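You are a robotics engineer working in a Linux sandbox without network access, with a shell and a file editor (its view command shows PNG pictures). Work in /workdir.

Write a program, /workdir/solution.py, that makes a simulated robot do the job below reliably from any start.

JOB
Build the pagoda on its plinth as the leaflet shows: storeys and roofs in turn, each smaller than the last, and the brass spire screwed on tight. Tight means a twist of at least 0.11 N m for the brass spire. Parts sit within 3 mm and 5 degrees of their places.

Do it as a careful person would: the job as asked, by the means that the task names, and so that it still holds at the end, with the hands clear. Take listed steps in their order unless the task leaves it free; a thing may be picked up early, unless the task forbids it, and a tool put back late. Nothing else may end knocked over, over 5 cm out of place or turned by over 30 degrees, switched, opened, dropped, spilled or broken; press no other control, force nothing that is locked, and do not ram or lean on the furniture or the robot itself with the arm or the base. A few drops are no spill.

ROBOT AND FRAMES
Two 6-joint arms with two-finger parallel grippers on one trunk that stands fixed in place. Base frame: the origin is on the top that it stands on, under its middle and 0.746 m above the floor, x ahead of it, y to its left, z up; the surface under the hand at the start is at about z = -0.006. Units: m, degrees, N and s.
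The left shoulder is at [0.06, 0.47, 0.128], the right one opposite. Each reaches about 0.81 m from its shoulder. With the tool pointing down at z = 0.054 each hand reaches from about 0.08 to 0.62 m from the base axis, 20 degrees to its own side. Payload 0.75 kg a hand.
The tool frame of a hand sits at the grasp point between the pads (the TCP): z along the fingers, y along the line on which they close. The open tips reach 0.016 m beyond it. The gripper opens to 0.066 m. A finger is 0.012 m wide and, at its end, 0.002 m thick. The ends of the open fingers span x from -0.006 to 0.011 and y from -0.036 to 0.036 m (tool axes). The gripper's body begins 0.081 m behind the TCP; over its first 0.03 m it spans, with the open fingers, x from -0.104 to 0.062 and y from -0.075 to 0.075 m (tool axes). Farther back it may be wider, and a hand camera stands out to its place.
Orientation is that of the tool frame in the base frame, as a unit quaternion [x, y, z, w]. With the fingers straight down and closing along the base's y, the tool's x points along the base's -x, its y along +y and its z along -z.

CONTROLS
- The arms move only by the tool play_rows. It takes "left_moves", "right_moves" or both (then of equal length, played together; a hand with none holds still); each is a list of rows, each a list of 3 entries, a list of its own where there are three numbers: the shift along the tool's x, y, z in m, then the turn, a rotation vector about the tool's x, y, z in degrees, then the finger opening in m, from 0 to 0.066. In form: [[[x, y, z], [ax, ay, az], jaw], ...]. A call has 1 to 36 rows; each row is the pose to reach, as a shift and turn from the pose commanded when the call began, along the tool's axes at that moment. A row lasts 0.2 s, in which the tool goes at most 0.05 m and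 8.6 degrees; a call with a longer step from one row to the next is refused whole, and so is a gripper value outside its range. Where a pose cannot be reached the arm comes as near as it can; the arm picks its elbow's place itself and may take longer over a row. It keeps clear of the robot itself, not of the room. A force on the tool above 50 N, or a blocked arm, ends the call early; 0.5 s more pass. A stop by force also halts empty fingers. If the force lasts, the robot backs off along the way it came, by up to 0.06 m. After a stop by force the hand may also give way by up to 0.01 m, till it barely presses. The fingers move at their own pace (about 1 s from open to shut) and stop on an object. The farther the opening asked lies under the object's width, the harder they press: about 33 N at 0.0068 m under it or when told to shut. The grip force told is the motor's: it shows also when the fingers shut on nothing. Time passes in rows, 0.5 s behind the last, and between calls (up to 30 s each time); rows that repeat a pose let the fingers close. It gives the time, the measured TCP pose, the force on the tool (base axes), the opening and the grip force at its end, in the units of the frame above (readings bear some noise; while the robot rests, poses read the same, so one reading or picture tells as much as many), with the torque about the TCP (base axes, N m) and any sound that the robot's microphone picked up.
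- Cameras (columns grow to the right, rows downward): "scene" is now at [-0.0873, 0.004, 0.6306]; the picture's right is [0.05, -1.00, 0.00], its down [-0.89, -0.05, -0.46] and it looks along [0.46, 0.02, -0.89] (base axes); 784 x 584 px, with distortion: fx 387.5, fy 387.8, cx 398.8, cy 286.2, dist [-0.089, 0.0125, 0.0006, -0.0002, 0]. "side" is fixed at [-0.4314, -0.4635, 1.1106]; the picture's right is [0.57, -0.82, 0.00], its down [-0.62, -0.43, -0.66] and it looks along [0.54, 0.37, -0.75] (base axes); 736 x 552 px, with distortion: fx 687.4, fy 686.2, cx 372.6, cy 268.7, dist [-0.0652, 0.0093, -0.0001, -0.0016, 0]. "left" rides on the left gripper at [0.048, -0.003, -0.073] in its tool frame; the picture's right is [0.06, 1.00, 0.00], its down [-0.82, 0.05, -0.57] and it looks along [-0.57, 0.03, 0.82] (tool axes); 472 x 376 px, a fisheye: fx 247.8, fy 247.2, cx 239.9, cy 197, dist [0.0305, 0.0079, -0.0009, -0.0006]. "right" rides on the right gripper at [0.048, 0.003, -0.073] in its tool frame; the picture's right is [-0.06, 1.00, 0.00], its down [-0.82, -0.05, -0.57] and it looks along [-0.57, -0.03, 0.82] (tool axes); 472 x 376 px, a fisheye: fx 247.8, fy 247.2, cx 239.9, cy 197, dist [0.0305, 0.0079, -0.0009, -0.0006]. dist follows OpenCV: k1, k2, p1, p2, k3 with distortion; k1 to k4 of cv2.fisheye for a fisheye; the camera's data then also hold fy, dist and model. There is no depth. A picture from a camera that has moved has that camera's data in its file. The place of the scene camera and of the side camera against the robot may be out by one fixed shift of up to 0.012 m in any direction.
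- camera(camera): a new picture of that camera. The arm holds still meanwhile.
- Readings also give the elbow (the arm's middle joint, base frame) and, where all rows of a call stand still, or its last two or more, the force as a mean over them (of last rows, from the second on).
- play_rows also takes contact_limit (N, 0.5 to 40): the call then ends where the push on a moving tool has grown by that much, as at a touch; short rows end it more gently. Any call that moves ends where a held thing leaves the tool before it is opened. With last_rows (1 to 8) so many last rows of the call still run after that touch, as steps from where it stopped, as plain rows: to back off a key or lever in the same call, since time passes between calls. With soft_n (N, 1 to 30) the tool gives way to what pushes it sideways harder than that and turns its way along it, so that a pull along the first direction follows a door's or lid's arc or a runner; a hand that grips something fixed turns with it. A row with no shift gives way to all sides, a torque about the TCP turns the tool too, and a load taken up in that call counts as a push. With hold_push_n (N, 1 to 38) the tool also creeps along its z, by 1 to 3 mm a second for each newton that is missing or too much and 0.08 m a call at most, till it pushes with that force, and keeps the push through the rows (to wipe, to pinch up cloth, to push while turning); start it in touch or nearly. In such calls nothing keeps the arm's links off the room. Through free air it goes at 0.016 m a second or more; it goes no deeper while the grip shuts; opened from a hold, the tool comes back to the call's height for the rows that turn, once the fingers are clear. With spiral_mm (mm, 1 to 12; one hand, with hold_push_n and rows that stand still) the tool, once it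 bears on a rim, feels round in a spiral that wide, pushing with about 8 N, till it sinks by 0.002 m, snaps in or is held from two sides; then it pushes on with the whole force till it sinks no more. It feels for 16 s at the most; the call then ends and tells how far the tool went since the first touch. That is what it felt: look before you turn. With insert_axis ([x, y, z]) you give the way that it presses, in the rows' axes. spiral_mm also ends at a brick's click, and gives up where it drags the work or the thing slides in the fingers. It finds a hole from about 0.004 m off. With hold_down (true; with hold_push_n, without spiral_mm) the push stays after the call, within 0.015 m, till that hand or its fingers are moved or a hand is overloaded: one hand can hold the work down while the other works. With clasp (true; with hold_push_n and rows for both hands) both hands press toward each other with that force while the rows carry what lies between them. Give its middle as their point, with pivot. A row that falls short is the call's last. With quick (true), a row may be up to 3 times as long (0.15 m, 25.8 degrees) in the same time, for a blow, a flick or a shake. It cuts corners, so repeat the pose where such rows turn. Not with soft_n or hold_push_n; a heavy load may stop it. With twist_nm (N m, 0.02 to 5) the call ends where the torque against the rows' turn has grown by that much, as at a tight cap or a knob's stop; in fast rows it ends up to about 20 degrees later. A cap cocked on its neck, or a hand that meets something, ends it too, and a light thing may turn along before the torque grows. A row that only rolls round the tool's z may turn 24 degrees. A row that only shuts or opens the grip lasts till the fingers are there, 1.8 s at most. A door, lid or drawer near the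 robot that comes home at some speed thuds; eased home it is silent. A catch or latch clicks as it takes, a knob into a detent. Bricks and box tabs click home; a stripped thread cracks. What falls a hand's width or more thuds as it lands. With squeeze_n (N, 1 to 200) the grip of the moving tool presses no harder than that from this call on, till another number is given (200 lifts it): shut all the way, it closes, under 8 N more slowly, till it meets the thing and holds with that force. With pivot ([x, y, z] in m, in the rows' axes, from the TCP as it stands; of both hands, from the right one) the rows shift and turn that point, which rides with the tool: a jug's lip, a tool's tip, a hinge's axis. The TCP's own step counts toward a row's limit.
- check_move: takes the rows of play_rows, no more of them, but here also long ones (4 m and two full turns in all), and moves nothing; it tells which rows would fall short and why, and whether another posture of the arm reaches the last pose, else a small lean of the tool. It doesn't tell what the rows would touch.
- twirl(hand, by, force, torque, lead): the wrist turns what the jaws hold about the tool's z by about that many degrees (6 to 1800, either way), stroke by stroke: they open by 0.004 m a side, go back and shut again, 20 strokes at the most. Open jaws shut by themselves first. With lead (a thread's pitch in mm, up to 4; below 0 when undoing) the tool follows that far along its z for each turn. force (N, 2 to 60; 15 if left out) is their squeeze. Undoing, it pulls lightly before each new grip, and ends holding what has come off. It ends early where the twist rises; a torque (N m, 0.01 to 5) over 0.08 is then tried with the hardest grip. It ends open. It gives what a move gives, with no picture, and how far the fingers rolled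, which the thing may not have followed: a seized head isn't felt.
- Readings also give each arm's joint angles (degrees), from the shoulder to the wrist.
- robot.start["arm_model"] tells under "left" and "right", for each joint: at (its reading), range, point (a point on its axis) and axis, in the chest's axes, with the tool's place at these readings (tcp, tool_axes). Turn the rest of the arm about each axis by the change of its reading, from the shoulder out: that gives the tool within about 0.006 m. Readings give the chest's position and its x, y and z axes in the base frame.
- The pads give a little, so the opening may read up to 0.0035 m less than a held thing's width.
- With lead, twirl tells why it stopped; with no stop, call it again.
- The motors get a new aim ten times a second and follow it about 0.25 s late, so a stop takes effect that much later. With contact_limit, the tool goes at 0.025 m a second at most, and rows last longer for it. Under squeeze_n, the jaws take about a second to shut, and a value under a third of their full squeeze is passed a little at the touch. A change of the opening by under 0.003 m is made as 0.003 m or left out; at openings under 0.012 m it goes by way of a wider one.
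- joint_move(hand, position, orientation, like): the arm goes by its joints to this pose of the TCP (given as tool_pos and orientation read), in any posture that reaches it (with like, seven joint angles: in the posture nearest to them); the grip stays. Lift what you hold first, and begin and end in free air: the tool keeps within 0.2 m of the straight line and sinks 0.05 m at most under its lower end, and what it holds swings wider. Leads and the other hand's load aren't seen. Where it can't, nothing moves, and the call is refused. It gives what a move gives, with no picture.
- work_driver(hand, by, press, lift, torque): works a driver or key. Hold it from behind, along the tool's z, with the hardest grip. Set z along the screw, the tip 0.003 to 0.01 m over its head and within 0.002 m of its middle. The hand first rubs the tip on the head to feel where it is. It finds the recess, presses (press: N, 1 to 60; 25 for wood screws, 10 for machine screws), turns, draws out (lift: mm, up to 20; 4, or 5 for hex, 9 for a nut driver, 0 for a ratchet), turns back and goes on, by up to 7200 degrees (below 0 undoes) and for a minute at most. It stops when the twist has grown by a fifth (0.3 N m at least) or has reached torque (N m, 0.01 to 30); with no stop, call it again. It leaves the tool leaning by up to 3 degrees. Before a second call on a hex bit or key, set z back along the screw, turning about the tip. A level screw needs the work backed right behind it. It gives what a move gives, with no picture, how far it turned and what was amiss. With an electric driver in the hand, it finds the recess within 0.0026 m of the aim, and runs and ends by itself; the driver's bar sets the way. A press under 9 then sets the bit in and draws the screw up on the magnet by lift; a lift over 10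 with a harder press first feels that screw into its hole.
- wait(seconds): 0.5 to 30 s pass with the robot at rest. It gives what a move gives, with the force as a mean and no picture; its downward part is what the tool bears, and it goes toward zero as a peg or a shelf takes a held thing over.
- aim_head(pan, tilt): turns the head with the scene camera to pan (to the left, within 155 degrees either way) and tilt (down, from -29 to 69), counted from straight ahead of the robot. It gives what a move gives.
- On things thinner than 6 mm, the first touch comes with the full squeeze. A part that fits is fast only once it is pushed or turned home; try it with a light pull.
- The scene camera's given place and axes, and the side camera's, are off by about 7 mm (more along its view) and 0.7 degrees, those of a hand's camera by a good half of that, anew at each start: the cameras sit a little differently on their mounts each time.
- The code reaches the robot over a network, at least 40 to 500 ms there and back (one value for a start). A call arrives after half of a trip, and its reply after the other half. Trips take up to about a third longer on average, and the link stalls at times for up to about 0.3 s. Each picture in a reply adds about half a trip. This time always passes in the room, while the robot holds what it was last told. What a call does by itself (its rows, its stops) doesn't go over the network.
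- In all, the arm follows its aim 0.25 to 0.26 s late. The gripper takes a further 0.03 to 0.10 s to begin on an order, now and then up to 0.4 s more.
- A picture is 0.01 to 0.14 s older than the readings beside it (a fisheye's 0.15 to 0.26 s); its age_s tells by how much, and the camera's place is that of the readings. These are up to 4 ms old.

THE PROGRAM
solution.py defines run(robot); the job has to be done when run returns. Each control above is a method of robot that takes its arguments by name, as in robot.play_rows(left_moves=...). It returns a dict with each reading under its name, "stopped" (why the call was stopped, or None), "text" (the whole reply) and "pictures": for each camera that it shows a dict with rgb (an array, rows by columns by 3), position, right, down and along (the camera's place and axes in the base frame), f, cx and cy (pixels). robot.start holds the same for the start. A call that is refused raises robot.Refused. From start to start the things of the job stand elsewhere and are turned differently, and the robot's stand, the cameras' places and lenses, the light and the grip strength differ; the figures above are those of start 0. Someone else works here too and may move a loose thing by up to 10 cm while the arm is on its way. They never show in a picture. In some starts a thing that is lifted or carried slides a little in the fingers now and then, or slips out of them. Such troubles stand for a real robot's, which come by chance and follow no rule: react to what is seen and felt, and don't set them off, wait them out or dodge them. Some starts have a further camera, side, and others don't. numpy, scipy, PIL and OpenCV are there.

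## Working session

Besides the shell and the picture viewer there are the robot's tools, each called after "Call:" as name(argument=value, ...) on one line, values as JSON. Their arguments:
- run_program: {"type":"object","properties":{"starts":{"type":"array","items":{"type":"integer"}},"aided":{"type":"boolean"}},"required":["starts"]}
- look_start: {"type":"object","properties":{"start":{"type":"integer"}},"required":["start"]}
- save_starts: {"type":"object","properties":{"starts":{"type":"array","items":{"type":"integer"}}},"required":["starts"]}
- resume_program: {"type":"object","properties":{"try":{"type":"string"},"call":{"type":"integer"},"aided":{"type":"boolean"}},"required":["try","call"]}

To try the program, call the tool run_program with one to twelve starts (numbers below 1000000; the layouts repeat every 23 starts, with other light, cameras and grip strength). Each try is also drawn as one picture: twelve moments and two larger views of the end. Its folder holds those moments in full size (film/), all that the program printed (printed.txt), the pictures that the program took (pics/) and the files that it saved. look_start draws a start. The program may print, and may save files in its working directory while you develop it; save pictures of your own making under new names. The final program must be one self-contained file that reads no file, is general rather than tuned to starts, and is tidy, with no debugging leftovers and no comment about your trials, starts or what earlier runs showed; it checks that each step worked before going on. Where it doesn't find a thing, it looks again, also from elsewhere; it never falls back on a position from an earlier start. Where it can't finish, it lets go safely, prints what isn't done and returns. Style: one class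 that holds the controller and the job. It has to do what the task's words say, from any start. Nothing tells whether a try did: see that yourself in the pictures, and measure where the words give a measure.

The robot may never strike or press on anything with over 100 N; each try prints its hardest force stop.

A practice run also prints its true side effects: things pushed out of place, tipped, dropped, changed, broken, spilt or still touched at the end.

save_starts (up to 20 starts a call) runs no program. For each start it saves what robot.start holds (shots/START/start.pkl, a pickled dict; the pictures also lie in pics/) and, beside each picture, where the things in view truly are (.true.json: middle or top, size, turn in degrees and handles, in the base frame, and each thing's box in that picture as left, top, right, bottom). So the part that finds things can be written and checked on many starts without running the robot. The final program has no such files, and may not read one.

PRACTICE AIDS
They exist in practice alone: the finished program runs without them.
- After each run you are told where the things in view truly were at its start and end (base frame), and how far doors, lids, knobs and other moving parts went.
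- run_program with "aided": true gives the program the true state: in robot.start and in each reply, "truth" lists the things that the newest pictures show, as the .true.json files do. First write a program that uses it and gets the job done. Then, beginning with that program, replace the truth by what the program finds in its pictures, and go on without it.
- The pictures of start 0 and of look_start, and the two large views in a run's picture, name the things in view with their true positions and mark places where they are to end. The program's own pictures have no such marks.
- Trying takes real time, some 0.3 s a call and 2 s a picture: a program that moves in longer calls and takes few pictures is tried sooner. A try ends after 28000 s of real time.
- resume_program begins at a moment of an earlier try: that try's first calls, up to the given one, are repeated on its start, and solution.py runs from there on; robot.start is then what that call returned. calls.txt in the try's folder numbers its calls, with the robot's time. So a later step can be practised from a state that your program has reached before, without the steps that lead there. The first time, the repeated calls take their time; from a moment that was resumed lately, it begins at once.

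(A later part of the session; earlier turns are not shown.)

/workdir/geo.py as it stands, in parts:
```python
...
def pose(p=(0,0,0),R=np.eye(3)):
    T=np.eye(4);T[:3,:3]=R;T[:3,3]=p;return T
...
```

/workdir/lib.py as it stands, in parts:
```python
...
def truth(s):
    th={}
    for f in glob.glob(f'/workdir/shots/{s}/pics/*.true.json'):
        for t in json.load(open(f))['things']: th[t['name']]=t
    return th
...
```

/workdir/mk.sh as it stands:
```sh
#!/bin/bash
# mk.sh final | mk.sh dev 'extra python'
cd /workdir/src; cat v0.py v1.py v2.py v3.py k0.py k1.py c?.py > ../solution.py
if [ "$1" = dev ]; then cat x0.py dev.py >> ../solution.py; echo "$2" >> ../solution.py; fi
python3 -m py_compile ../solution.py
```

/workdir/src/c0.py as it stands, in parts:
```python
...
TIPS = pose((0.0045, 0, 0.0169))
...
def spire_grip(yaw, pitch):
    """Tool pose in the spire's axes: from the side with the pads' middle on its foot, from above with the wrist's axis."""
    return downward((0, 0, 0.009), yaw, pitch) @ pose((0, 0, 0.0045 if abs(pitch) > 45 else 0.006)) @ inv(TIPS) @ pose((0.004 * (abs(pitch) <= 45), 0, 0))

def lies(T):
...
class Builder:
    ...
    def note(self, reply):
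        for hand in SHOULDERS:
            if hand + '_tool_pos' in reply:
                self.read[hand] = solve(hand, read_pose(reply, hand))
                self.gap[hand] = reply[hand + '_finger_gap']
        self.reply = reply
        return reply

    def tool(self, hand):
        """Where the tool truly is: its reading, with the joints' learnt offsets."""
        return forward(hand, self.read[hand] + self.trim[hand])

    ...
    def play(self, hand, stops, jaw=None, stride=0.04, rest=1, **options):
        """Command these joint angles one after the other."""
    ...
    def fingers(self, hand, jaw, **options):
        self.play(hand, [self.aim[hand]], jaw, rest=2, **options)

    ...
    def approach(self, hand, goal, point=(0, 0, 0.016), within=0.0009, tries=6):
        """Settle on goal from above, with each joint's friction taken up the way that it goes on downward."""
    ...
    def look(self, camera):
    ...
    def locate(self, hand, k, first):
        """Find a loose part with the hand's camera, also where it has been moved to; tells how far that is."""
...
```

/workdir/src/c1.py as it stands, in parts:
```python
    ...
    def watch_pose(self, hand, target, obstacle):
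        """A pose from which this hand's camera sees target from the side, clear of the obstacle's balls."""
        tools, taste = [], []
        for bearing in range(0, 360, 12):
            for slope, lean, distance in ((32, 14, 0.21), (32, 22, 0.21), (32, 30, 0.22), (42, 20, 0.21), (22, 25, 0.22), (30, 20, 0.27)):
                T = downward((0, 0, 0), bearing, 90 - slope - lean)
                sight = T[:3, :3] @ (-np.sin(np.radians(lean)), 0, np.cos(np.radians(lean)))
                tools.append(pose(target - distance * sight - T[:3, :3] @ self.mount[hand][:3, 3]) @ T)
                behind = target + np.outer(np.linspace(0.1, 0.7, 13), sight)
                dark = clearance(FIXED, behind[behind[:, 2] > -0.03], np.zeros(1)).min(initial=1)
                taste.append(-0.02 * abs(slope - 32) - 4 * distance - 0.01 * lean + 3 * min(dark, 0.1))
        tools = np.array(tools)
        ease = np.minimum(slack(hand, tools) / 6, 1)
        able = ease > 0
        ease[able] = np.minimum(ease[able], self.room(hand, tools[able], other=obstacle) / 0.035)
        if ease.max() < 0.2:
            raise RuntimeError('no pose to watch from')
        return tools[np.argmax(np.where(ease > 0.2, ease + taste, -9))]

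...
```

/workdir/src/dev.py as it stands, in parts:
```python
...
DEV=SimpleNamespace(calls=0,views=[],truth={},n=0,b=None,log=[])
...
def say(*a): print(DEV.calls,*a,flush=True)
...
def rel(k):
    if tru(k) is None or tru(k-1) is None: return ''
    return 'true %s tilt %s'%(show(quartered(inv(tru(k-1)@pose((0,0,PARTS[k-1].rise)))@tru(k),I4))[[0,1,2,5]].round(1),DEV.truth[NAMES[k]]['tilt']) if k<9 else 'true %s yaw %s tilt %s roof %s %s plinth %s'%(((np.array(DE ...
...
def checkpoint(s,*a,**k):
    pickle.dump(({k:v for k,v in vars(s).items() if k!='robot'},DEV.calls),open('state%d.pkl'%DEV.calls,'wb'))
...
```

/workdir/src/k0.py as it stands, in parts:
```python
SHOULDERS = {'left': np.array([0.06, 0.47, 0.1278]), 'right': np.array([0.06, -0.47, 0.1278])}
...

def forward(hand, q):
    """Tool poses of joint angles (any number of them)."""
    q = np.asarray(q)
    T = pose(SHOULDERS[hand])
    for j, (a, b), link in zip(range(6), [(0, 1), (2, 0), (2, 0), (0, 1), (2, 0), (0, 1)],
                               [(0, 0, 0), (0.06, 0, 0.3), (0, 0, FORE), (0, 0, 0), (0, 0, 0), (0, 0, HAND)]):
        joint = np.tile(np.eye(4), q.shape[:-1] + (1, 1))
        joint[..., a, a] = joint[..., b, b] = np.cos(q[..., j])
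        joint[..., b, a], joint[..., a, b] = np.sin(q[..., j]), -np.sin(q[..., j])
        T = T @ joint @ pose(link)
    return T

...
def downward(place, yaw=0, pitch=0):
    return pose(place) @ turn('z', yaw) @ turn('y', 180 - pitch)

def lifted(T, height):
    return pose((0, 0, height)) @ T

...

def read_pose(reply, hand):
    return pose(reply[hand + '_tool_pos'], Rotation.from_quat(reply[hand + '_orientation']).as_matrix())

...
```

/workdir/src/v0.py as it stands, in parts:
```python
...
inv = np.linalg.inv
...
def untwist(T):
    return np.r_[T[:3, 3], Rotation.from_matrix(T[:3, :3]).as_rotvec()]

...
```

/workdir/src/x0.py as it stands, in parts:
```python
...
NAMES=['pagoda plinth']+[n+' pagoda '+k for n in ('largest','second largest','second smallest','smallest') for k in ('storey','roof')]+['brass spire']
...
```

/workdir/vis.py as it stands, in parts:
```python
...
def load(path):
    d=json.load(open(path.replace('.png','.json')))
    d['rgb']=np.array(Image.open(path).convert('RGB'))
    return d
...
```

Call:
resume_program(try="016_start0", call=384, aided=true)

```text
start 0: the program ran to its end; ended at 787 s after 84 calls; force stops 0; side effects: gr spire is still touched; picture: runs/019_start0/film.png
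truly, at the start (base frame, m): pagoda plinth middle [0.163, -0.02, 0.014], turned 166.0 degrees; largest pagoda storey middle [0.06, -0.274, 0.014], turned 168.0 degrees; largest pagoda roof middle [0.477, 0.429, 0.013], turned 164.0 degrees; second largest pagoda storey middle [0.312, 0.31, 0.014], turned 17.0 degrees; second largest pagoda roof middle [0.349, -0.035, 0.013], turned 53.0 degrees; second smallest pagoda storey middle [0.214, -0.262, 0.014], turned 155.0 degrees; second smallest pagoda roof middle [0.227, 0.208, 0.013], turned 72.0 degrees; smallest pagoda storey middle [0.543, 0.29, 0.014], turned 79.0 degrees; smallest pagoda roof middle [0.371, -0.3, 0.012], turned 157.0 degrees; brass spire middle [0.446, -0.126, 0.002], turned -88.0 degrees; pagoda leaflet middle [0.631, -0.016, 0.126], turned -106.0 degrees
truly, at the end (base frame, m): pagoda plinth middle [0.163, -0.019, 0.014], turned 166.0 degrees; largest pagoda roof middle [0.164, -0.019, 0.074], turned 75.0 degrees; second largest pagoda roof middle [0.164, -0.019, 0.132], turned 71.0 degrees; second smallest pagoda roof middle [0.164, -0.019, 0.19], turned -25.0 degrees; smallest pagoda roof middle [0.164, -0.02, 0.247], turned 152.0 degrees; brass spire middle [0.164, -0.02, 0.288], turned 78.0 degrees
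101.0 tilt 2 roof 153.0 2 plinth 166.0 [-0.05, 0.01, 0.05] [-0.2, 0.1, -1.1] [0.1714, -0.0295, 0.282] 0.0218 32.8
428 q6 -50.8 lag 0.36 true [ 0. -1.  6.] yaw 52.0 tilt 1 roof 152.0 1 plinth 166.0 [-0.02, 0.03, 0.04] [-1.1, -5.2, 0.7] [0.1723, -0.0302, 0.2826] 0.0211 33.4
430 q6 -0.6 lag 0.20 true [ 0. -1.  7.] yaw 2.0 tilt 2 roof 152.0 2 plinth 166.0 [-0.13, 0.0, 0.04] [0.7, -1.8, 0.8] [0.1722, -0.0305, 0.2826] 0.0211 33.1
432 q6 49.1 lag 0.47 true [-1. -2.  6.] yaw -48.0 tilt 3 roof 153.0 3 plinth 166.0 [-0.05, 0.01, 0.03] [-0.9, -3.4, -0.2] [0.1714, -0.0301, 0.2829] 0.0211 33.2
434 q6 99.3 lag 0.34 true [-1. -1.  6.] yaw -98.0 tilt 3 roof 153.0 3 plinth 166.0 [-0.08, 0.05, 0.06] [-0.4, 0.2, 0.9] [0.1708, -0.029, 0.2828] 0.0211 33.0
436 q6 149.4 lag 0.15 true [-1. -1.  6.] yaw -148.0 tilt 2 roof 152.0 2 plinth 166.0 [0.06, 0.04, 0.06] [-1.8, -2.3, 0.0] [0.1708, -0.0287, 0.2828] 0.0211 33.0
442 q6 -50.5 lag 0.14 true [ 1. -1.  5.] yaw 164.0 tilt 1 roof 152.0 1 plinth 166.0 [-0.17, -0.06, 0.02] [0.7, -0.8, 2.2] [0.1727, -0.0294, 0.2825] 0.0221 33.2
444 q6 -0.9 lag 0.50 true [ 1. -2.  7.] yaw 114.0 tilt 2 roof 152.0 2 plinth 166.0 [-0.21, 0.02, 0.07] [0.7, 2.2, 4.7] [0.1728, -0.0296, 0.2825] 0.0221 33.6
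446 q6 49.4 lag 0.23 true [ 0. -2.  7.] yaw 64.0 tilt 3 roof 152.0 3 plinth 166.0 [-0.15, 0.03, 0.07] [-0.3, -2.4, 0.1] [0.1722, -0.0304, 0.2827] 0.0221 32.6
448 q6 99.4 lag 0.19 true [-1. -2.  6.] yaw 14.0 tilt 3 roof 152.0 3 plinth 166.0 [-0.14, 0.1, 0.03] [-0.7, 0.5, 2.1] [0.1714, -0.0292, 0.2827] 0.0218 32.9
450 q6 149.4 lag 0.15 true [-2. -1.  6.] yaw -36.0 tilt 3 roof 152.0 3 plinth 166.0 [0.06, 0.04, 0.06] [-0.3, -2.3, -0.6] [0.1713, -0.0296, 0.2828] 0.0218 33.2
456 q6 -50.6 lag 0.15 true [ 0. -1.  5.] yaw -84.0 tilt 2 roof 151.0 2 plinth 166.0 [-0.06, 0.01, 0.07] [0.3, 0.4, -0.7] [0.1729, -0.0293, 0.2837] 0.0213 32.3
458 q6 -0.9 lag 0.49 true [ 0. -2.  6.] yaw -133.0 tilt 2 roof 150.0 2 plinth 166.0 [0.02, 0.03, 0.06] [0.0, -2.8, 0.0] [0.1724, -0.0306, 0.2837] 0.0213 33.0
460 q6 49.1 lag 0.48 true [-1. -2.  6.] yaw 177.0 tilt 3 roof 150.0 3 plinth 166.0 [0.04, 0.0, 0.05] [-1.4, -2.9, 0.2] [0.1725, -0.0303, 0.2835] 0.0213 33.7
462 q6 99.5 lag 0.11 true [-1. -1.  5.] yaw 127.0 tilt 3 roof 150.0 3 plinth 166.0 [-0.02, 0.04, 0.05] [-2.5, -5.2, -0.4] [0.1715, -0.0301, 0.2837] 0.0213 32.9
464 q6 149.4 lag 0.23 true [-1. -1.  5.] yaw 77.0 tilt 3 roof 150.0 3 plinth 166.0 [0.05, 0.02, 0.08] [0.4, 1.5, 0.3] [0.1722, -0.0288, 0.2835] 0.0213 33.0
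468 end 787.0
```

```bash
cd /workdir && head -12 runs/019_start0/printed.txt; ls runs/019_start0/*.pkl
```

```text
385  spire 0.85 0.68 [ 0.1  0.6 18.3] [0.2 0.1] true [-1.  0. 17.] yaw -109.0 tilt 1 roof 166.0 0 plinth 166.0 [3.2, 8.3, 3.7] [-0.03, 0.01, 0.02]
392  spire 0.85 0.68 [-0.8  1.8 13.7] [-0.  -0.3] true [-2. -1. 12.] yaw -109.0 tilt 0 roof 166.0 0 plinth 166.0 [1.9, 7.8, 3.7] [-0.07, -0.03, 0.0]
400  lower True [1.1, 4.4, 8.6]
401  spire 0.84 0.70 [-1.5  1.7  9.7] [-1.1 -0.1] true [-3. -2.  9.] yaw -109.0 tilt 1 roof 166.0 0 plinth 166.0 [1.1, 4.4, 8.6] [-0.04, 0.02, 0.01]
406  spire 0.84 0.67 [ 1.2  0.3 13.1] [-0.4 -0. ] true [-1.  1. 11.] yaw -109.0 tilt 1 roof 166.0 0 plinth 166.0 [2.7, 7.7, 2.6] [-0.07, -0.01, 0.0]
415  lower True [2.3, 7.0, 5.2]
416  spire 0.85 0.64 [-0.1 -0.3  7.3] [-1.7 -0.4] true [0. 0. 7.] yaw -109.0 tilt 1 roof 165.0 1 plinth 166.0 [2.3, 7.0, 5.2] [-0.11, 0.06, 0.01]
{'name': 'brass spire', 'centre': [0.163, -0.018, 0.291], 'size': [0.023, 0.023, 0.055], 'yaw': -109.0, 'tilt': 1, 'foot_top_z': [0.263, 0.318]}
418 q6 49.1 lag 0.46 true [ 0. -1.  7.] yaw -159.0 tilt 1 roof 163.0 1 plinth 166.0 [0.07, 0.04, 0.05] [0.3, 0.9, -1.5] [0.1709, -0.029, 0.2814] 0.0218 33.1
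420 q6 99.5 lag 0.06 true [-1. -1.  7.] yaw 150.0 tilt 2 roof 158.0 2 plinth 166.0 [0.04, -0.02, 0.04] [-2.0, -5.1, -4.1] [0.1713, -0.0296, 0.282] 0.0218 33.0
422 q6 149.4 lag 0.24 true [ 0. -2.  7.] yaw 101.0 tilt 2 roof 153.0 2 plinth 166.0 [-0.05, 0.01, 0.05] [-0.2, 0.1, -1.1] [0.1714, -0.0295, 0.282] 0.0218 32.8
428 q6 -50.8 lag 0.36 true [ 0. -1.  6.] yaw 52.0 tilt 1 roof 152.0 1 plinth 166.0 [-0.02, 0.03, 0.04] [-1.1, -5.2, 0.7] [0.1723, -0.0302, 0.2826] 0.0211 33.4
runs/019_start0/log.pkl
runs/019_start0/state416.pkl
runs/019_start0/state426.pkl
runs/019_start0/state440.pkl
runs/019_start0/state454.pkl
runs/019_start0/state468.pkl
```

```bash
cd /workdir && cat > t10.py <<'E'
from lib import *
D={h:[] for h in SHOULDERS}
for run in sys.argv[1:]:
    last=None
    for e in pickle.load(open(f'runs/{run}/log.pkl','rb')):
        if e[1]!='look': last=e;continue
        if last is None or last[1]!='play_rows': continue
        h='left' if 'left_moves' in last[2] else 'right';r=last[3];st=e[3];q=st['read'][h];T=forward(h,q)
        J=np.stack([np.r_[(forward(h,q+1e-6*d)-T)[:3,3],T[:3,:3]@untwist(inv(T)@forward(h,q+1e-6*d))[3:]] for d in np.eye(6)],1)/1e-6
        D[h].append(np.r_[J.T@np.r_[r[h+'_wrist_force'],r[h+'_moment']],np.degrees(st['aim'][h]-q),J[2],bool(st['held'][h])])
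for h,d in D.items():
    d=np.array(d);print(h,len(d))
    for j in range(6):
        A=np.c_[d[:,6+j],d[:,12+j],np.ones(len(d))];ok=np.abs(A[:,0])<4;x=np.linalg.lstsq(A[ok],d[ok,j],rcond=1e-4)[0]
        print(j,x.round(3).tolist(),'res %.3f'%np.std(A[ok]@x-d[ok,j]),'tau pct',np.percentile(d[:,j],[5,25,75,95]),'lag pct',np.percentile(A[:,0],[5,25,75,95]))
E
python3 t10.py 013_start0 015_start0 016_start0 019_start0
```

```text
left 50
0 [0.043, 0.0, -0.023] res 0.233 tau pct [-0.32 -0.15  0.14  0.28] lag pct [-0.43 -0.2   0.17  0.46]
1 [-0.328, 0.407, -0.14] res 0.869 tau pct [-1.28 -0.51  0.72  1.3 ] lag pct [-2.16 -1.36 -0.43 -0.14]
2 [-1.986, -1.702, -1.265] res 0.652 tau pct [-1.85 -1.14  1.14  2.26] lag pct [-1.21 -0.94  0.23  0.51]
3 [-0.149, 1.311, -0.008] res 0.111 tau pct [-0.18 -0.12  0.06  0.14] lag pct [-0.43 -0.22  0.09  0.39]
4 [0.67, -5.569, -0.157] res 0.781 tau pct [-1.38 -0.45  0.4   1.35] lag pct [-0.66 -0.38  0.1   0.35]
5 [-0.031, 0.0, 0.001] res 0.031 tau pct [-0.05 -0.03  0.03  0.05] lag pct [-0.41 -0.23  0.28  0.68]
right 109
0 [-0.272, 0.0, 0.009] res 0.245 tau pct [-0.38 -0.16  0.22  0.44] lag pct [-0.41 -0.27  0.09  0.33]
1 [-0.803, 4.24, 0.679] res 1.292 tau pct [-3.27 -0.54  0.54  1.06] lag pct [-1.96 -1.32 -0.44 -0.09]
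2 [-2.083, 3.551, -0.031] res 0.925 tau pct [-3.01 -1.06  0.74  1.83] lag pct [-1.17 -0.71 -0.02  0.56]
3 [-0.272, 0.413, 0.028] res 0.132 tau pct [-0.21 -0.05  0.13  0.26] lag pct [-0.25 -0.1   0.12  0.24]
4 [-0.417, -6.613, -0.107] res 0.797 tau pct [-1.53 -0.46  0.48  1.25] lag pct [-0.55 -0.28  0.08  0.29]
5 [-0.088, 0.0, -0.005] res 0.031 tau pct [-0.07 -0.03  0.02  0.06] lag pct [-0.5  -0.13  0.2   0.47]
```

```bash
cd /workdir && cat > t11.py <<'E'
from lib import *
for run,lo,hi in (('016_start0',384,402),('019_start0',392,416),('013_start0',35,42),('013_start0',142,149),('013_start0',173,181),('013_start0',76,83)):
    last=None;print(run)
    for e in pickle.load(open(f'runs/{run}/log.pkl','rb')):
        if e[1]!='look': last=e;continue
        if last is None or last[1]!='play_rows' or not lo<=e[0]<=hi: continue
        h='left' if 'left_moves' in last[2] else 'right';r=last[3];st=e[3];q=st['read'][h];T=forward(h,q)
        J=np.stack([np.r_[(forward(h,q+1e-6*d)-T)[:3,3],T[:3,:3]@untwist(inv(T)@forward(h,q+1e-6*d))[3:]] for d in np.eye(6)],1)/1e-6
        print(e[0],'lag',np.degrees(st['aim'][h]-q),'F',r[h+'_wrist_force'],'tau',(J.T@np.r_[r[h+'_wrist_force'],r[h+'_moment']])[:3],'Jz',J[2,1:3])
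E
python3 t11.py
```

```text
016_start0
384 lag [ 0.08 -2.21  0.3   0.2  -0.28 -0.18] F [3.2, 8.3, 3.7] tau [-0.48 -0.2  -1.57] Jz [-0.46 -0.26]
386 lag [ 0.1  -1.93 -0.28  0.2   0.02 -0.03] F [2.2, 8.4, 2.9] tau [-0.02  0.11 -1.41] Jz [-0.46 -0.26]
388 lag [ 0.1  -1.81 -0.64  0.15  0.35 -0.06] F [3.0, 7.8, 4.5] tau [-0.53 -0.67 -1.81] Jz [-0.46 -0.27]
390 lag [ 0.06 -1.58 -0.61 -0.05 -0.03 -0.04] F [-0.2, 0.1, -0.6] tau [0.14 0.25 0.12] Jz [-0.45 -0.27]
392 lag [ 0.07 -1.22 -0.1  -0.02  0.24 -0.1 ] F [2.4, 7.2, 7.1] tau [-0.26 -2.02 -2.56] Jz [-0.45 -0.27]
394 lag [ 0.08 -1.32  0.45 -0.04 -0.29 -0.03] F [1.3, 7.1, 8.3] tau [ 0.24 -2.6  -2.84] Jz [-0.45 -0.27]
396 lag [ 0.03 -0.93  0.19  0.08 -0.08 -0.04] F [1.9, 6.6, 9.1] tau [-0.05 -3.08 -3.13] Jz [-0.45 -0.27]
398 lag [ 0.05 -0.78  0.33  0.04 -0.05 -0.04] F [1.7, 6.0, 9.6] tau [-0.07 -3.35 -3.18] Jz [-0.45 -0.27]
400 lag [ 0.04 -0.63  0.51  0.09 -0.13  0.05] F [0.7, 4.6, 10.3] tau [ 0.24 -3.95 -3.28] Jz [-0.45 -0.28]
402 lag [ 0.05 -0.69  1.02  0.07 -0.42 -0.04] F [1.5, 4.1, 11.8] tau [-0.2  -4.64 -3.64] Jz [-0.45 -0.28]
019_start0
392 lag [-0.21 -1.68 -0.5  -0.21  0.22  0.04] F [1.9, 7.8, 3.7] tau [ 0.01 -0.34 -1.58] Jz [-0.46 -0.27]
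401 lag [-0.24 -1.24  0.96 -0.04 -0.62  0.04] F [1.1, 4.4, 8.6] tau [ 0.01 -3.16 -2.72] Jz [-0.45 -0.27]
406 lag [-0.35 -2.37  0.67  0.07 -0.49  0.17] F [2.7, 7.7, 2.6] tau [-0.34  0.17 -1.31] Jz [-0.46 -0.27]
416 lag [-0.4  -1.67  0.18  0.11 -0.36  0.09] F [2.3, 7.0, 5.2] tau [-0.23 -1.12 -2.02] Jz [-0.46 -0.28]
013_start0
35 lag [-0.3  -0.54  0.04 -0.23 -0.12  0.55] F [-0.2, 0.1, 0.4] tau [ 0.13 -0.13 -0.08] Jz [-0.46 -0.3 ]
42 lag [-0.27 -0.09  0.29 -0.35 -0.66  0.43] F [-0.5, -2.2, 11.8] tau [ 0.03 -4.98 -2.47] Jz [-0.46 -0.29]
013_start0
142 lag [-0.28 -0.24 -0.46  0.19  0.32 -0.14] F [-0.4, 1.5, 1.1] tau [ 0.32 -0.41 -0.65] Jz [-0.45 -0.32]
149 lag [-0.28  0.06  0.6   0.26 -0.71 -0.04] F [0.0, 0.5, 12.2] tau [ 0.02 -5.11 -3.67] Jz [-0.45 -0.32]
013_start0
173 lag [-0.27 -0.17 -0.46  0.17  0.09 -0.07] F [-0.7, 1.0, 1.4] tau [ 0.42 -0.57 -0.61] Jz [-0.46 -0.33]
181 lag [-0.3   0.14  0.84  0.12 -0.57 -0.14] F [-0.3, 0.2, 14.7] tau [ 0.16 -6.26 -4.38] Jz [-0.46 -0.33]
013_start0
76 lag [-0.26 -0.69  0.13 -0.12 -0.31  0.22] F [0.3, -1.7, 1.1] tau [ 0.04 -0.51 -0.75] Jz [-0.5  -0.33]
83 lag [-0.19 -0.43  0.41 -0.08 -0.52 -0.08] F [-0.5, 0.1, 5.9] tau [-0.27 -2.67 -1.56] Jz [-0.51 -0.33]
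```

```bash
cd /workdir && python3 - <<'E'
p='src/k0.py';s=open(p).read()
s=s.replace("\ndef forward(","STIFFNESS = np.array([43, 265, 227, 78, 37, 10.4])\n\ndef forward(",1)
s=s.replace("def read_pose(",'''def bearing(hand, q, push):
    """How far the command has to lie beyond the joints for the tool to bear straight down with this force."""
    rise = np.stack([(forward(hand, q + 1e-5 * e) - forward(hand, q))[..., 2, 3] for e in np.eye(6)], -1) / 1e-5
    return -push * rise / STIFFNESS

def read_pose(''')
open(p,'w').write(s)
p='src/c1.py';s=open(p).read()
s=s.replace("for bearing in range(0, 360, 12)","for heading in range(0, 360, 12)").replace("downward((0, 0, 0), bearing, 90","downward((0, 0, 0), heading, 90")
open(p,'w').write(s)
p='src/c0.py';s=open(p).read()
s=s.replace("""    return downward((0, 0, 0.009), yaw, pitch) @ pose((0, 0, 0.0045 if abs(pitch) > 45 else 0.006)) @ inv(TIPS) @ pose((0.004 * (abs(pitch) <= 45), 0, 0))
""","""    return downward((0, 0, 0.009), yaw, pitch) @ pose((-0.0045, 0, -0.0124) if abs(pitch) > 45 else (0, 0, -0.0105))
""")
open(p,'w').write(s)
E
cat > src/e2.py <<'E'
def rows(b,h,path,**k):
    back=inv(forward(h,b.aim[h]));st=[untwist(back@T) for T in forward(h,path)]
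    r=b.note(b.robot.play_rows(**{h+'_moves':[[s[:3].tolist(),np.degrees(s[3:]).tolist(),float(b.jaw[h])] for s in st]},**k))
    b.aim[h]=path[-1] if not r['stopped'] else b.read[h].copy()
    return r
R6=np.radians([0,0,0,0,0,1])
def rep(b,h,tag='',look=True):
    r=b.reply
    if look: b.look(h)
    say(tag,'q6 %.1f'%np.degrees(b.read[h][5]),rel(9) if look else '',r[h+'_moment'],r[h+'_wrist_force'],r[h+'_tool_pos'],r[h+'_finger_gap'])
def exp(b):
    h='right';load=b.held[h];A=pose((b.tool(h)@load.pose)[:3,3])
    b.fingers(h,.04);b.held[h]=None;b.places[9]=A
    b.locate(h,9,False);A=pose(b.places[9][:3,3]);yaw=77
    b.play(h,[np.r_[b.aim[h][:5],np.radians(-150)]])
    for s in range(9):
        b.approach(h,A@spire_grip(yaw+150,0),within=.0008);rep(b,h,'at',False)
        b.fingers(h,0);P=bearing(h,b.read[h],8)
        b.play(h,[b.aim[h]+P],rest=3);rep(b,h,'pressed',False);checkpoint(b)
        for i in range(3):
            r=rows(b,h,b.aim[h]+np.outer(np.linspace(3,100,33),R6),twist_nm=.07)
            if r['stopped']:
                print({k:v for k,v in r.items() if not k.startswith(('left','right','chest','text','head','pict','truth'))})
                rep(b,h,'stop');b.note(b.robot.wait(seconds=1));rep(b,h,'wait',False);rows(b,h,[b.aim[h]]*3);rep(b,h,'zero');raise SystemExit
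        rep(b,h,'turned')
        b.play(h,[b.aim[h]-P]);b.fingers(h,.04);rep(b,h,'open',False);b.play(h,[b.aim[h]-300*R6]);A=lifted(A,-.001)
MAIN=exp
RESUME="/workdir/runs/019_start0/state416.pkl"
E
./mk.sh dev "$(cat src/e2.py)"
```

```text
(no output)
```

Call:
resume_program(try="019_start0", call=416, aided=true)

```text
start 0: the program ran to its end; ended at 1043 s after 107 calls; force stops 0; side effects: gr spire is still touched; picture: runs/020_start0/film.png
truly, at the start (base frame, m): pagoda plinth middle [0.163, -0.02, 0.014], turned 166.0 degrees; largest pagoda storey middle [0.06, -0.274, 0.014], turned 168.0 degrees; largest pagoda roof middle [0.477, 0.429, 0.013], turned 164.0 degrees; second largest pagoda storey middle [0.312, 0.31, 0.014], turned 17.0 degrees; second largest pagoda roof middle [0.349, -0.035, 0.013], turned 53.0 degrees; second smallest pagoda storey middle [0.214, -0.262, 0.014], turned 155.0 degrees; second smallest pagoda roof middle [0.227, 0.208, 0.013], turned 72.0 degrees; smallest pagoda storey middle [0.543, 0.29, 0.014], turned 79.0 degrees; smallest pagoda roof middle [0.371, -0.3, 0.012], turned 157.0 degrees; brass spire middle [0.446, -0.126, 0.002], turned -88.0 degrees; pagoda leaflet middle [0.631, -0.016, 0.126], turned -106.0 degrees
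truly, at the end (base frame, m): pagoda plinth middle [0.163, -0.02, 0.014], turned 166.0 degrees; largest pagoda roof middle [0.163, -0.019, 0.074], turned 70.0 degrees; second largest pagoda roof middle [0.163, -0.019, 0.132], turned 63.0 degrees; second smallest pagoda roof middle [0.163, -0.019, 0.19], turned -33.0 degrees; smallest pagoda roof middle [0.163, -0.019, 0.247], turned 139.0 degrees; brass spire middle [0.163, -0.019, 0.284], turned -136.0 degrees
[0.0, -0.4, 3.6] [0.1707, -0.0286, 0.2785] 0.0205
469 turned q6 148.5 true [0. 0. 2.] yaw 133.0 tilt 0 roof 144.0 0 plinth 166.0 [0.06, 0.03, 0.05] [0.3, 0.9, 0.0] [0.1706, -0.0289, 0.2783] 0.0205
471 open q6 148.6  [0.04, 0.01, 0.0] [-0.3, -2.2, -2.4] [0.1703, -0.0301, 0.2788] 0.0395
476 at q6 -151.2  [-0.03, 0.04, -0.03] [2.4, 6.7, 3.6] [0.1709, -0.0275, 0.2775] 0.0395
478 pressed q6 -151.2  [0.18, -0.05, 0.0] [0.2, 2.1, 5.2] [0.1707, -0.0286, 0.2777] 0.0221
482 turned q6 148.2 true [0. 0. 2.] yaw -166.0 tilt 1 roof 144.0 1 plinth 166.0 [-0.11, 0.11, 0.05] [1.1, 4.1, 9.4] [0.1704, -0.0284, 0.2766] 0.0221
484 open q6 148.6  [-0.01, -0.03, 0.04] [-0.9, -3.5, -3.5] [0.1701, -0.0302, 0.2798] 0.04
489 at q6 -151.2  [-0.01, 0.05, -0.02] [2.3, 7.2, 3.6] [0.171, -0.0276, 0.2763] 0.04
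491 pressed q6 -151.2  [0.16, -0.08, 0.02] [-0.1, -2.1, 1.3] [0.1707, -0.0285, 0.2767] 0.0211
495 turned q6 148.1 true [0. 0. 1.] yaw -104.0 tilt 0 roof 143.0 0 plinth 166.0 [0.2, 0.01, 0.07] [-0.8, -5.1, -0.2] [0.1702, -0.0295, 0.2759] 0.0211
497 open q6 148.7  [-0.07, 0.03, 0.03] [2.7, 8.0, 4.1] [0.1707, -0.0285, 0.2759] 0.04
503 at q6 -151.1  [-0.02, 0.0, 0.03] [2.1, 6.7, 3.0] [0.1709, -0.0276, 0.2754] 0.04
505 pressed q6 -151.2  [0.2, -0.04, 0.02] [-1.1, -3.5, -0.7] [0.1706, -0.0298, 0.2759] 0.0208
509 turned q6 148.4 true [0. 0. 1.] yaw -44.0 tilt 0 roof 143.0 0 plinth 166.0 [-0.02, 0.04, 0.05] [0.2, 2.2, 2.3] [0.17, -0.0294, 0.275] 0.0208
511 open q6 148.6  [0.03, 0.0, 0.04] [-0.6, -2.0, -2.9] [0.17, -0.0303, 0.275] 0.0398
516 at q6 -151.1  [-0.03, 0.03, 0.01] [1.8, 8.4, 3.2] [0.1714, -0.0279, 0.2754] 0.0398
518 pressed q6 -151.1  [0.12, -0.04, 0.02] [0.6, 0.6, 6.3] [0.1712, -0.0283, 0.2754] 0.0221
   ! 519 play_rows stopped in row 32 (right hand): the torque grew by the amount asked; the commanded pose is now the measured one None
{'stopped': 'stopped in row 32 (right hand): the torque grew by the amount asked; the commanded pose is now the measured one', 'time': 1039.5, 'stopped in row 32 (right hand)': 'the torque grew by the amount asked; the commanded pose is now the measured one'}
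520 stop q6 -58.3 true [0. 0. 0.] yaw -136.0 tilt 0 roof 139.0 0 plinth 166.0 [-0.05, 0.09, 0.04] [0.1, 1.2, 3.1] [0.1713, -0.0299, 0.2753] 0.0221
521 wait q6 -58.3  [-0.04, 0.05, 0.09] [0.0, 0.9, 3.1] [0.1713, -0.0299, 0.2753] 0.0221
523 zero q6 -58.3 true [0. 0. 0.] yaw -136.0 tilt 0 roof 139.0 0 plinth 166.0 [-0.03, 0.07, 0.01] [0.0, 0.6, 3.3] [0.1713, -0.0299, 0.2753] 0.0221
523 end 1042.5
```

```bash
cd /workdir && head -8 runs/020_start0/printed.txt; ls runs/020_start0/*.pkl
```

```text
418  locate right 9 moved 1.1 0.81 trim 
422 at q6 -151.3  [-0.04, 0.04, -0.03] [1.0, 7.9, 3.3] [0.1714, -0.0277, 0.282] 0.0398
424 pressed q6 -151.3  [0.0, -0.07, -0.06] [-0.4, -3.6, -0.3] [0.1708, -0.0297, 0.2815] 0.0205
428 turned q6 148.3 true [0. 0. 5.] yaw -50.0 tilt 0 roof 153.0 0 plinth 166.0 [-0.01, -0.04, 0.06] [0.0, -1.2, -0.5] [0.1715, -0.0302, 0.2807] 0.0205
430 open q6 148.4  [0.03, 0.0, 0.04] [-0.5, -2.4, -2.6] [0.1715, -0.0304, 0.2816] 0.0406
436 at q6 -151.1  [-0.06, 0.01, 0.0] [1.8, 8.4, 3.5] [0.1716, -0.0275, 0.2801] 0.0406
438 pressed q6 -151.1  [0.16, -0.07, -0.04] [-1.7, -5.7, 0.5] [0.1713, -0.0292, 0.2808] 0.0216
442 turned q6 148.3 true [ 0. -1.  5.] yaw 12.0 tilt 1 roof 148.0 0 plinth 166.0 [-0.02, 0.05, 0.03] [1.0, 4.2, 6.4] [0.1699, -0.0274, 0.2799] 0.0216
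runs/020_start0/log.pkl
runs/020_start0/state424.pkl
runs/020_start0/state438.pkl
runs/020_start0/state451.pkl
runs/020_start0/state465.pkl
runs/020_start0/state478.pkl
runs/020_start0/state491.pkl
runs/020_start0/state505.pkl
runs/020_start0/state518.pkl
runs/020_start0/state523.pkl
```

```bash
cd /workdir && python3 - <<'E'
s=open('src/e2.py').read();s=s[:s.index('def exp(b)')]
open('src/e0.py','w').write(s)
open('src/e2.py','w').write(s+'''
def exp(b):
    h='right';P=bearing(h,b.read[h],5)
    for i in range(4): b.play(h,[b.aim[h]+P],rest=3);rep(b,h,'pressed',False)
    for i in range(3): rows(b,h,b.aim[h]+np.outer(np.linspace(3,100,33),R6));rep(b,h,'turned')
MAIN=exp
RESUME="/workdir/runs/020_start0/state424.pkl"
''')
open('src/e3.py','w').write(s+'''
def exp(b):
    h='right';P=bearing(h,b.read[h],5)
    for i in range(4): b.play(h,[b.aim[h]+P],rest=3);rep(b,h,'pressed',False)
    rows(b,h,b.aim[h]+np.outer(np.linspace(3,75,25),R6));rep(b,h,'turned')
    for i in range(22):
        rows(b,h,[b.aim[h]+1.5*R6]*5);rep(b,h,'%.1f'%np.degrees(b.aim[h][5]),i%2)
MAIN=exp
RESUME="/workdir/runs/020_start0/state518.pkl"
''')
E
./mk.sh dev "$(cat src/e2.py)"
```

```text
(no output)
```

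Call:
resume_program(try="020_start0", call=424, aided=true)

```text
start 0: the program ran to its end; ended at 728 s after 10 calls; force stops 0; side effects: gr spire is still touched; picture: runs/021_start0/film.png
truly, at the start (base frame, m): pagoda plinth middle [0.163, -0.02, 0.014], turned 166.0 degrees; largest pagoda storey middle [0.06, -0.274, 0.014], turned 168.0 degrees; largest pagoda roof middle [0.477, 0.429, 0.013], turned 164.0 degrees; second largest pagoda storey middle [0.312, 0.31, 0.014], turned 17.0 degrees; second largest pagoda roof middle [0.349, -0.035, 0.013], turned 53.0 degrees; second smallest pagoda storey middle [0.214, -0.262, 0.014], turned 155.0 degrees; second smallest pagoda roof middle [0.227, 0.208, 0.013], turned 72.0 degrees; smallest pagoda storey middle [0.543, 0.29, 0.014], turned 79.0 degrees; smallest pagoda roof middle [0.371, -0.3, 0.012], turned 157.0 degrees; brass spire middle [0.446, -0.126, 0.002], turned -88.0 degrees; pagoda leaflet middle [0.631, -0.016, 0.126], turned -106.0 degrees
truly, at the end (base frame, m): pagoda plinth middle [0.163, -0.02, 0.014], turned 166.0 degrees; largest pagoda roof middle [0.164, -0.02, 0.074], turned 76.0 degrees; second largest pagoda roof middle [0.164, -0.019, 0.132], turned 75.0 degrees; second smallest pagoda roof middle [0.164, -0.019, 0.189], turned -17.0 degrees; smallest pagoda roof middle [0.164, -0.019, 0.247], turned 160.0 degrees; brass spire middle [0.164, -0.018, 0.289], turned -49.0 degrees
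425 pressed q6 -151.3  [0.14, -0.03, -0.01] [-1.6, -5.6, 2.9] [0.1707, -0.0297, 0.2813] 0.0205
426 pressed q6 -151.3  [-0.04, 0.05, -0.01] [-0.1, 3.1, 15.9] [0.1708, -0.0291, 0.281] 0.0205
427 pressed q6 -151.2  [0.13, -0.03, 0.0] [-1.2, -3.6, 12.2] [0.1706, -0.029, 0.2809] 0.0205
428 pressed q6 -151.2  [-0.04, 0.06, -0.06] [-0.6, 2.4, 22.0] [0.1708, -0.0282, 0.2808] 0.0205
430 turned q6 -51.6 true [0. 0. 5.] yaw 151.0 tilt 0 roof 163.0 0 plinth 166.0 [-0.02, -0.01, 0.04] [-0.4, 1.3, 20.5] [0.171, -0.0283, 0.2805] 0.0205
432 turned q6 48.1 true [-1.  0.  5.] yaw 51.0 tilt 0 roof 161.0 0 plinth 166.0 [0.25, -0.08, 0.03] [-0.8, -1.6, 18.5] [0.1711, -0.0289, 0.2803] 0.0205
434 turned q6 148.3 true [0. 1. 5.] yaw -49.0 tilt 0 roof 160.0 0 plinth 166.0 [0.01, 0.02, 0.09] [-0.2, 1.2, 19.8] [0.1715, -0.0285, 0.28] 0.0205
434 end 727.7
```

```bash
cd /workdir && ./mk.sh dev "$(cat src/e3.py)"
```

```text
(no output)
```

Call:
resume_program(try="020_start0", call=518, aided=true)

```text
start 0: the program ran to its end; ended at 1077 s after 39 calls; force stops 0; side effects: gr spire is still touched; picture: runs/022_start0/film.png
truly, at the start (base frame, m): pagoda plinth middle [0.163, -0.02, 0.014], turned 166.0 degrees; largest pagoda storey middle [0.06, -0.274, 0.014], turned 168.0 degrees; largest pagoda roof middle [0.477, 0.429, 0.013], turned 164.0 degrees; second largest pagoda storey middle [0.312, 0.31, 0.014], turned 17.0 degrees; second largest pagoda roof middle [0.349, -0.035, 0.013], turned 53.0 degrees; second smallest pagoda storey middle [0.214, -0.262, 0.014], turned 155.0 degrees; second smallest pagoda roof middle [0.227, 0.208, 0.013], turned 72.0 degrees; smallest pagoda storey middle [0.543, 0.29, 0.014], turned 79.0 degrees; smallest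 pagoda roof middle [0.371, -0.3, 0.012], turned 157.0 degrees; brass spire middle [0.446, -0.126, 0.002], turned -88.0 degrees; pagoda leaflet middle [0.631, -0.016, 0.126], turned -106.0 degrees
truly, at the end (base frame, m): pagoda plinth middle [0.163, -0.019, 0.014], turned 166.0 degrees; largest pagoda roof middle [0.163, -0.019, 0.074], turned 69.0 degrees; second largest pagoda roof middle [0.163, -0.019, 0.132], turned 59.0 degrees; second smallest pagoda roof middle [0.163, -0.019, 0.189], turned -41.0 degrees; smallest pagoda roof middle [0.162, -0.018, 0.247], turned 126.0 degrees; brass spire middle [0.162, -0.018, 0.284], turned -149.0 degrees
 plinth 166.0 [-0.13, 0.02, 0.06] [1.3, 0.5, 20.9] [0.1713, -0.0291, 0.2749] 0.0221
528 -71.8 q6 -71.9  [-0.1, 0.02, 0.06] [1.0, 1.9, 21.9] [0.1713, -0.029, 0.2749] 0.0221
530 -70.3 q6 -70.7 true [-1.  0.  0.] yaw -124.0 tilt 0 roof 141.0 0 plinth 166.0 [0.02, 0.0, 0.11] [-0.5, -3.1, 18.3] [0.1713, -0.0291, 0.2749] 0.0221
531 -68.8 q6 -68.9  [-0.01, 0.02, 0.1] [-0.1, -3.4, 19.0] [0.1713, -0.0292, 0.2749] 0.0221
533 -67.3 q6 -67.7 true [-1.  0.  0.] yaw -127.0 tilt 0 roof 140.0 0 plinth 166.0 [-0.1, 0.05, 0.1] [0.1, -0.5, 20.3] [0.1713, -0.0291, 0.2749] 0.0221
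534 -65.8 q6 -66.1  [0.03, 0.03, 0.11] [-0.9, -3.8, 18.2] [0.1713, -0.0292, 0.2749] 0.0221
536 -64.3 q6 -64.4 true [0. 0. 0.] yaw -130.0 tilt 0 roof 140.0 0 plinth 166.0 [-0.12, 0.06, 0.1] [1.1, -0.6, 21.2] [0.1713, -0.0291, 0.2749] 0.0221
537 -62.8 q6 -63.2  [-0.13, 0.05, 0.13] [0.9, 0.3, 21.3] [0.1713, -0.0291, 0.2749] 0.0221
539 -61.3 q6 -61.8 true [0. 1. 0.] yaw -133.0 tilt 0 roof 139.0 0 plinth 166.0 [-0.12, 0.07, 0.1] [0.8, 0.1, 21.7] [0.1713, -0.0291, 0.2748] 0.0221
540 -59.8 q6 -59.9  [-0.1, 0.05, 0.15] [0.3, 1.4, 21.6] [0.1713, -0.029, 0.2748] 0.0221
542 -58.3 q6 -58.8 true [0. 0. 0.] yaw -136.0 tilt 0 roof 139.0 0 plinth 166.0 [-0.13, 0.06, 0.13] [0.0, -1.4, 21.3] [0.1712, -0.029, 0.2748] 0.0221
543 -56.8 q6 -57.1  [-0.1, 0.07, 0.19] [0.5, 0.3, 22.5] [0.1712, -0.029, 0.2748] 0.0221
545 -55.3 q6 -55.5 true [0. 0. 0.] yaw -139.0 tilt 0 roof 136.0 0 plinth 166.0 [-0.14, 0.03, 0.23] [1.3, 0.8, 22.2] [0.1712, -0.029, 0.2748] 0.0221
546 -53.8 q6 -54.4  [-0.13, 0.03, 0.21] [0.7, 1.0, 22.1] [0.1711, -0.029, 0.2748] 0.0221
548 -52.3 q6 -53.0 true [-1.  0.  0.] yaw -141.0 tilt 0 roof 134.0 0 plinth 166.0 [0.01, 0.03, 0.28] [0.5, -2.1, 19.2] [0.1711, -0.029, 0.2748] 0.0221
549 -50.8 q6 -51.5  [0.04, 0.03, 0.35] [-0.5, -3.6, 18.8] [0.171, -0.0291, 0.2748] 0.0221
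551 -49.3 q6 -50.2 true [-1.  0.  0.] yaw -144.0 tilt 0 roof 131.0 0 plinth 166.0 [-0.07, 0.0, 0.36] [1.5, -0.6, 20.7] [0.1709, -0.0291, 0.2748] 0.0221
552 -47.8 q6 -48.5  [-0.13, 0.03, 0.41] [0.2, -0.9, 20.9] [0.1709, -0.029, 0.2748] 0.0221
554 -46.3 q6 -47.1 true [-1.  0.  0.] yaw -147.0 tilt 0 roof 128.0 0 plinth 166.0 [-0.12, -0.01, 0.46] [0.8, 0.0, 20.0] [0.1708, -0.0289, 0.2748] 0.0221
555 -44.8 q6 -45.7  [-0.06, -0.01, 0.48] [0.3, -1.1, 19.6] [0.1705, -0.0289, 0.2748] 0.0221
557 -43.3 q6 -44.3 true [0. 0. 1.] yaw -149.0 tilt 1 roof 126.0 1 plinth 166.0 [0.16, -0.04, 0.54] [-0.2, -5.3, 16.9] [0.1705, -0.0289, 0.2747] 0.0221
557 end 1076.8
```

```bash
cd /workdir && (cat src/e0.py; cat <<'E'
def yaws():
    return [round((DEV.truth[NAMES[k]]['yaw']-DEV.truth[NAMES[0]]['yaw']+45)%90-45) for k in (2,4,6,8)],(DEV.truth[NAMES[9]]['yaw']-DEV.truth[NAMES[8]]['yaw'])%360
def exp(b):
    h='right';P=bearing(h,b.read[h],5)
    b.play(h,[b.aim[h]+2*P],rest=3)
    rows(b,h,b.aim[h]+np.outer(np.linspace(3,100,33),R6));rows(b,h,[b.aim[h]]*5);rep(b,h,'turned');print(yaws())
    for i in range(22):
        rows(b,h,[b.aim[h]-4*R6]*5);b.look(h);say('%.1f %.1f'%(np.degrees(b.aim[h][5]),np.degrees(b.read[h][5])),b.reply[h+'_moment'][2],yaws(),DEV.truth[NAMES[0]]['yaw'])
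MAIN=exp
RESUME="/workdir/runs/020_start0/state518.pkl"
E
) > src/e2.py; ./mk.sh dev "$(cat src/e2.py)"
```

```text
(no output)
```

Call:
resume_program(try="020_start0", call=518, aided=true)

```text
start 0: the program ran to its end; ended at 1078 s after 48 calls; force stops 0; side effects: gr spire is still touched; picture: runs/023_start0/film.png
truly, at the start (base frame, m): pagoda plinth middle [0.163, -0.02, 0.014], turned 166.0 degrees; largest pagoda storey middle [0.06, -0.274, 0.014], turned 168.0 degrees; largest pagoda roof middle [0.477, 0.429, 0.013], turned 164.0 degrees; second largest pagoda storey middle [0.312, 0.31, 0.014], turned 17.0 degrees; second largest pagoda roof middle [0.349, -0.035, 0.013], turned 53.0 degrees; second smallest pagoda storey middle [0.214, -0.262, 0.014], turned 155.0 degrees; second smallest pagoda roof middle [0.227, 0.208, 0.013], turned 72.0 degrees; smallest pagoda storey middle [0.543, 0.29, 0.014], turned 79.0 degrees; smallest pagoda roof middle [0.371, -0.3, 0.012], turned 157.0 degrees; brass spire middle [0.446, -0.126, 0.002], turned -88.0 degrees; pagoda leaflet middle [0.631, -0.016, 0.126], turned -106.0 degrees
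truly, at the end (base frame, m): pagoda plinth middle [0.163, -0.02, 0.014], turned 166.0 degrees; largest pagoda roof middle [0.163, -0.02, 0.074], turned 72.0 degrees; second largest pagoda roof middle [0.162, -0.02, 0.132], turned 69.0 degrees; second smallest pagoda roof middle [0.162, -0.02, 0.189], turned -19.0 degrees; smallest pagoda storey middle [0.162, -0.02, 0.218], turned -16.0 degrees; smallest pagoda roof middle [0.162, -0.02, 0.247], turned 167.0 degrees; brass spire middle [0.162, -0.02, 0.284], turned -56.0 degrees
522 turned q6 -52.1 true [-1.  0.  0.] yaw -142.0 tilt 0 roof 133.0 0 plinth 166.0 [-0.08, 0.03, 0.33] [0.1, -0.8, 9.0] [0.1709, -0.0293, 0.2751] 0.0221
([-7, -14, -23, -33], 85.0)
524 -55.3 -55.1 0.12 ([-6, -14, -21, -30], 85.0) 166.0
526 -59.3 -59.0 0.04 ([-6, -13, -19, -27], 85.0) 166.0
528 -63.3 -62.7 -0.03 ([-6, -12, -18, -23], 85.0) 166.0
530 -67.3 -67.0 -0.07 ([-6, -12, -17, -18], 85.0) 166.0
532 -71.3 -71.0 -0.06 ([-5, -11, -17, -15], 86.0) 166.0
534 -75.3 -75.0 -0.04 ([-5, -11, -15, -10], 85.0) 166.0
536 -79.3 -78.9 -0.03 ([-5, -11, -13, -7], 86.0) 166.0
538 -83.3 -82.9 -0.09 ([-5, -10, -12, -5], 87.0) 166.0
540 -87.3 -86.8 -0.09 ([-5, -10, -11, -4], 90.0) 166.0
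542 -91.3 -90.9 -0.07 ([-5, -9, -10, -3], 93.0) 166.0
544 -95.3 -94.8 -0.12 ([-5, -9, -9, -2], 96.0) 166.0
546 -99.3 -98.7 -0.1 ([-5, -8, -8, -1], 99.0) 166.0
548 -103.3 -102.6 -0.08 ([-4, -8, -7, -1], 103.0) 166.0
550 -107.3 -107.0 -0.06 ([-4, -8, -7, 0], 107.0) 166.0
552 -111.3 -110.8 -0.04 ([-4, -8, -6, 0], 110.0) 166.0
554 -115.3 -114.7 -0.05 ([-4, -8, -6, 0], 114.0) 166.0
556 -119.3 -118.5 -0.05 ([-4, -7, -6, 0], 118.0) 166.0
558 -123.3 -122.9 -0.1 ([-4, -7, -6, 1], 122.0) 166.0
560 -127.3 -126.7 -0.06 ([-4, -7, -5, 1], 125.0) 166.0
562 -131.3 -130.6 -0.05 ([-4, -7, -5, 1], 129.0) 166.0
564 -135.3 -135.1 -0.06 ([-4, -7, -5, 1], 134.0) 166.0
566 -139.3 -138.7 -0.04 ([-4, -7, -5, 1], 137.0) 166.0
566 end 1077.9
```

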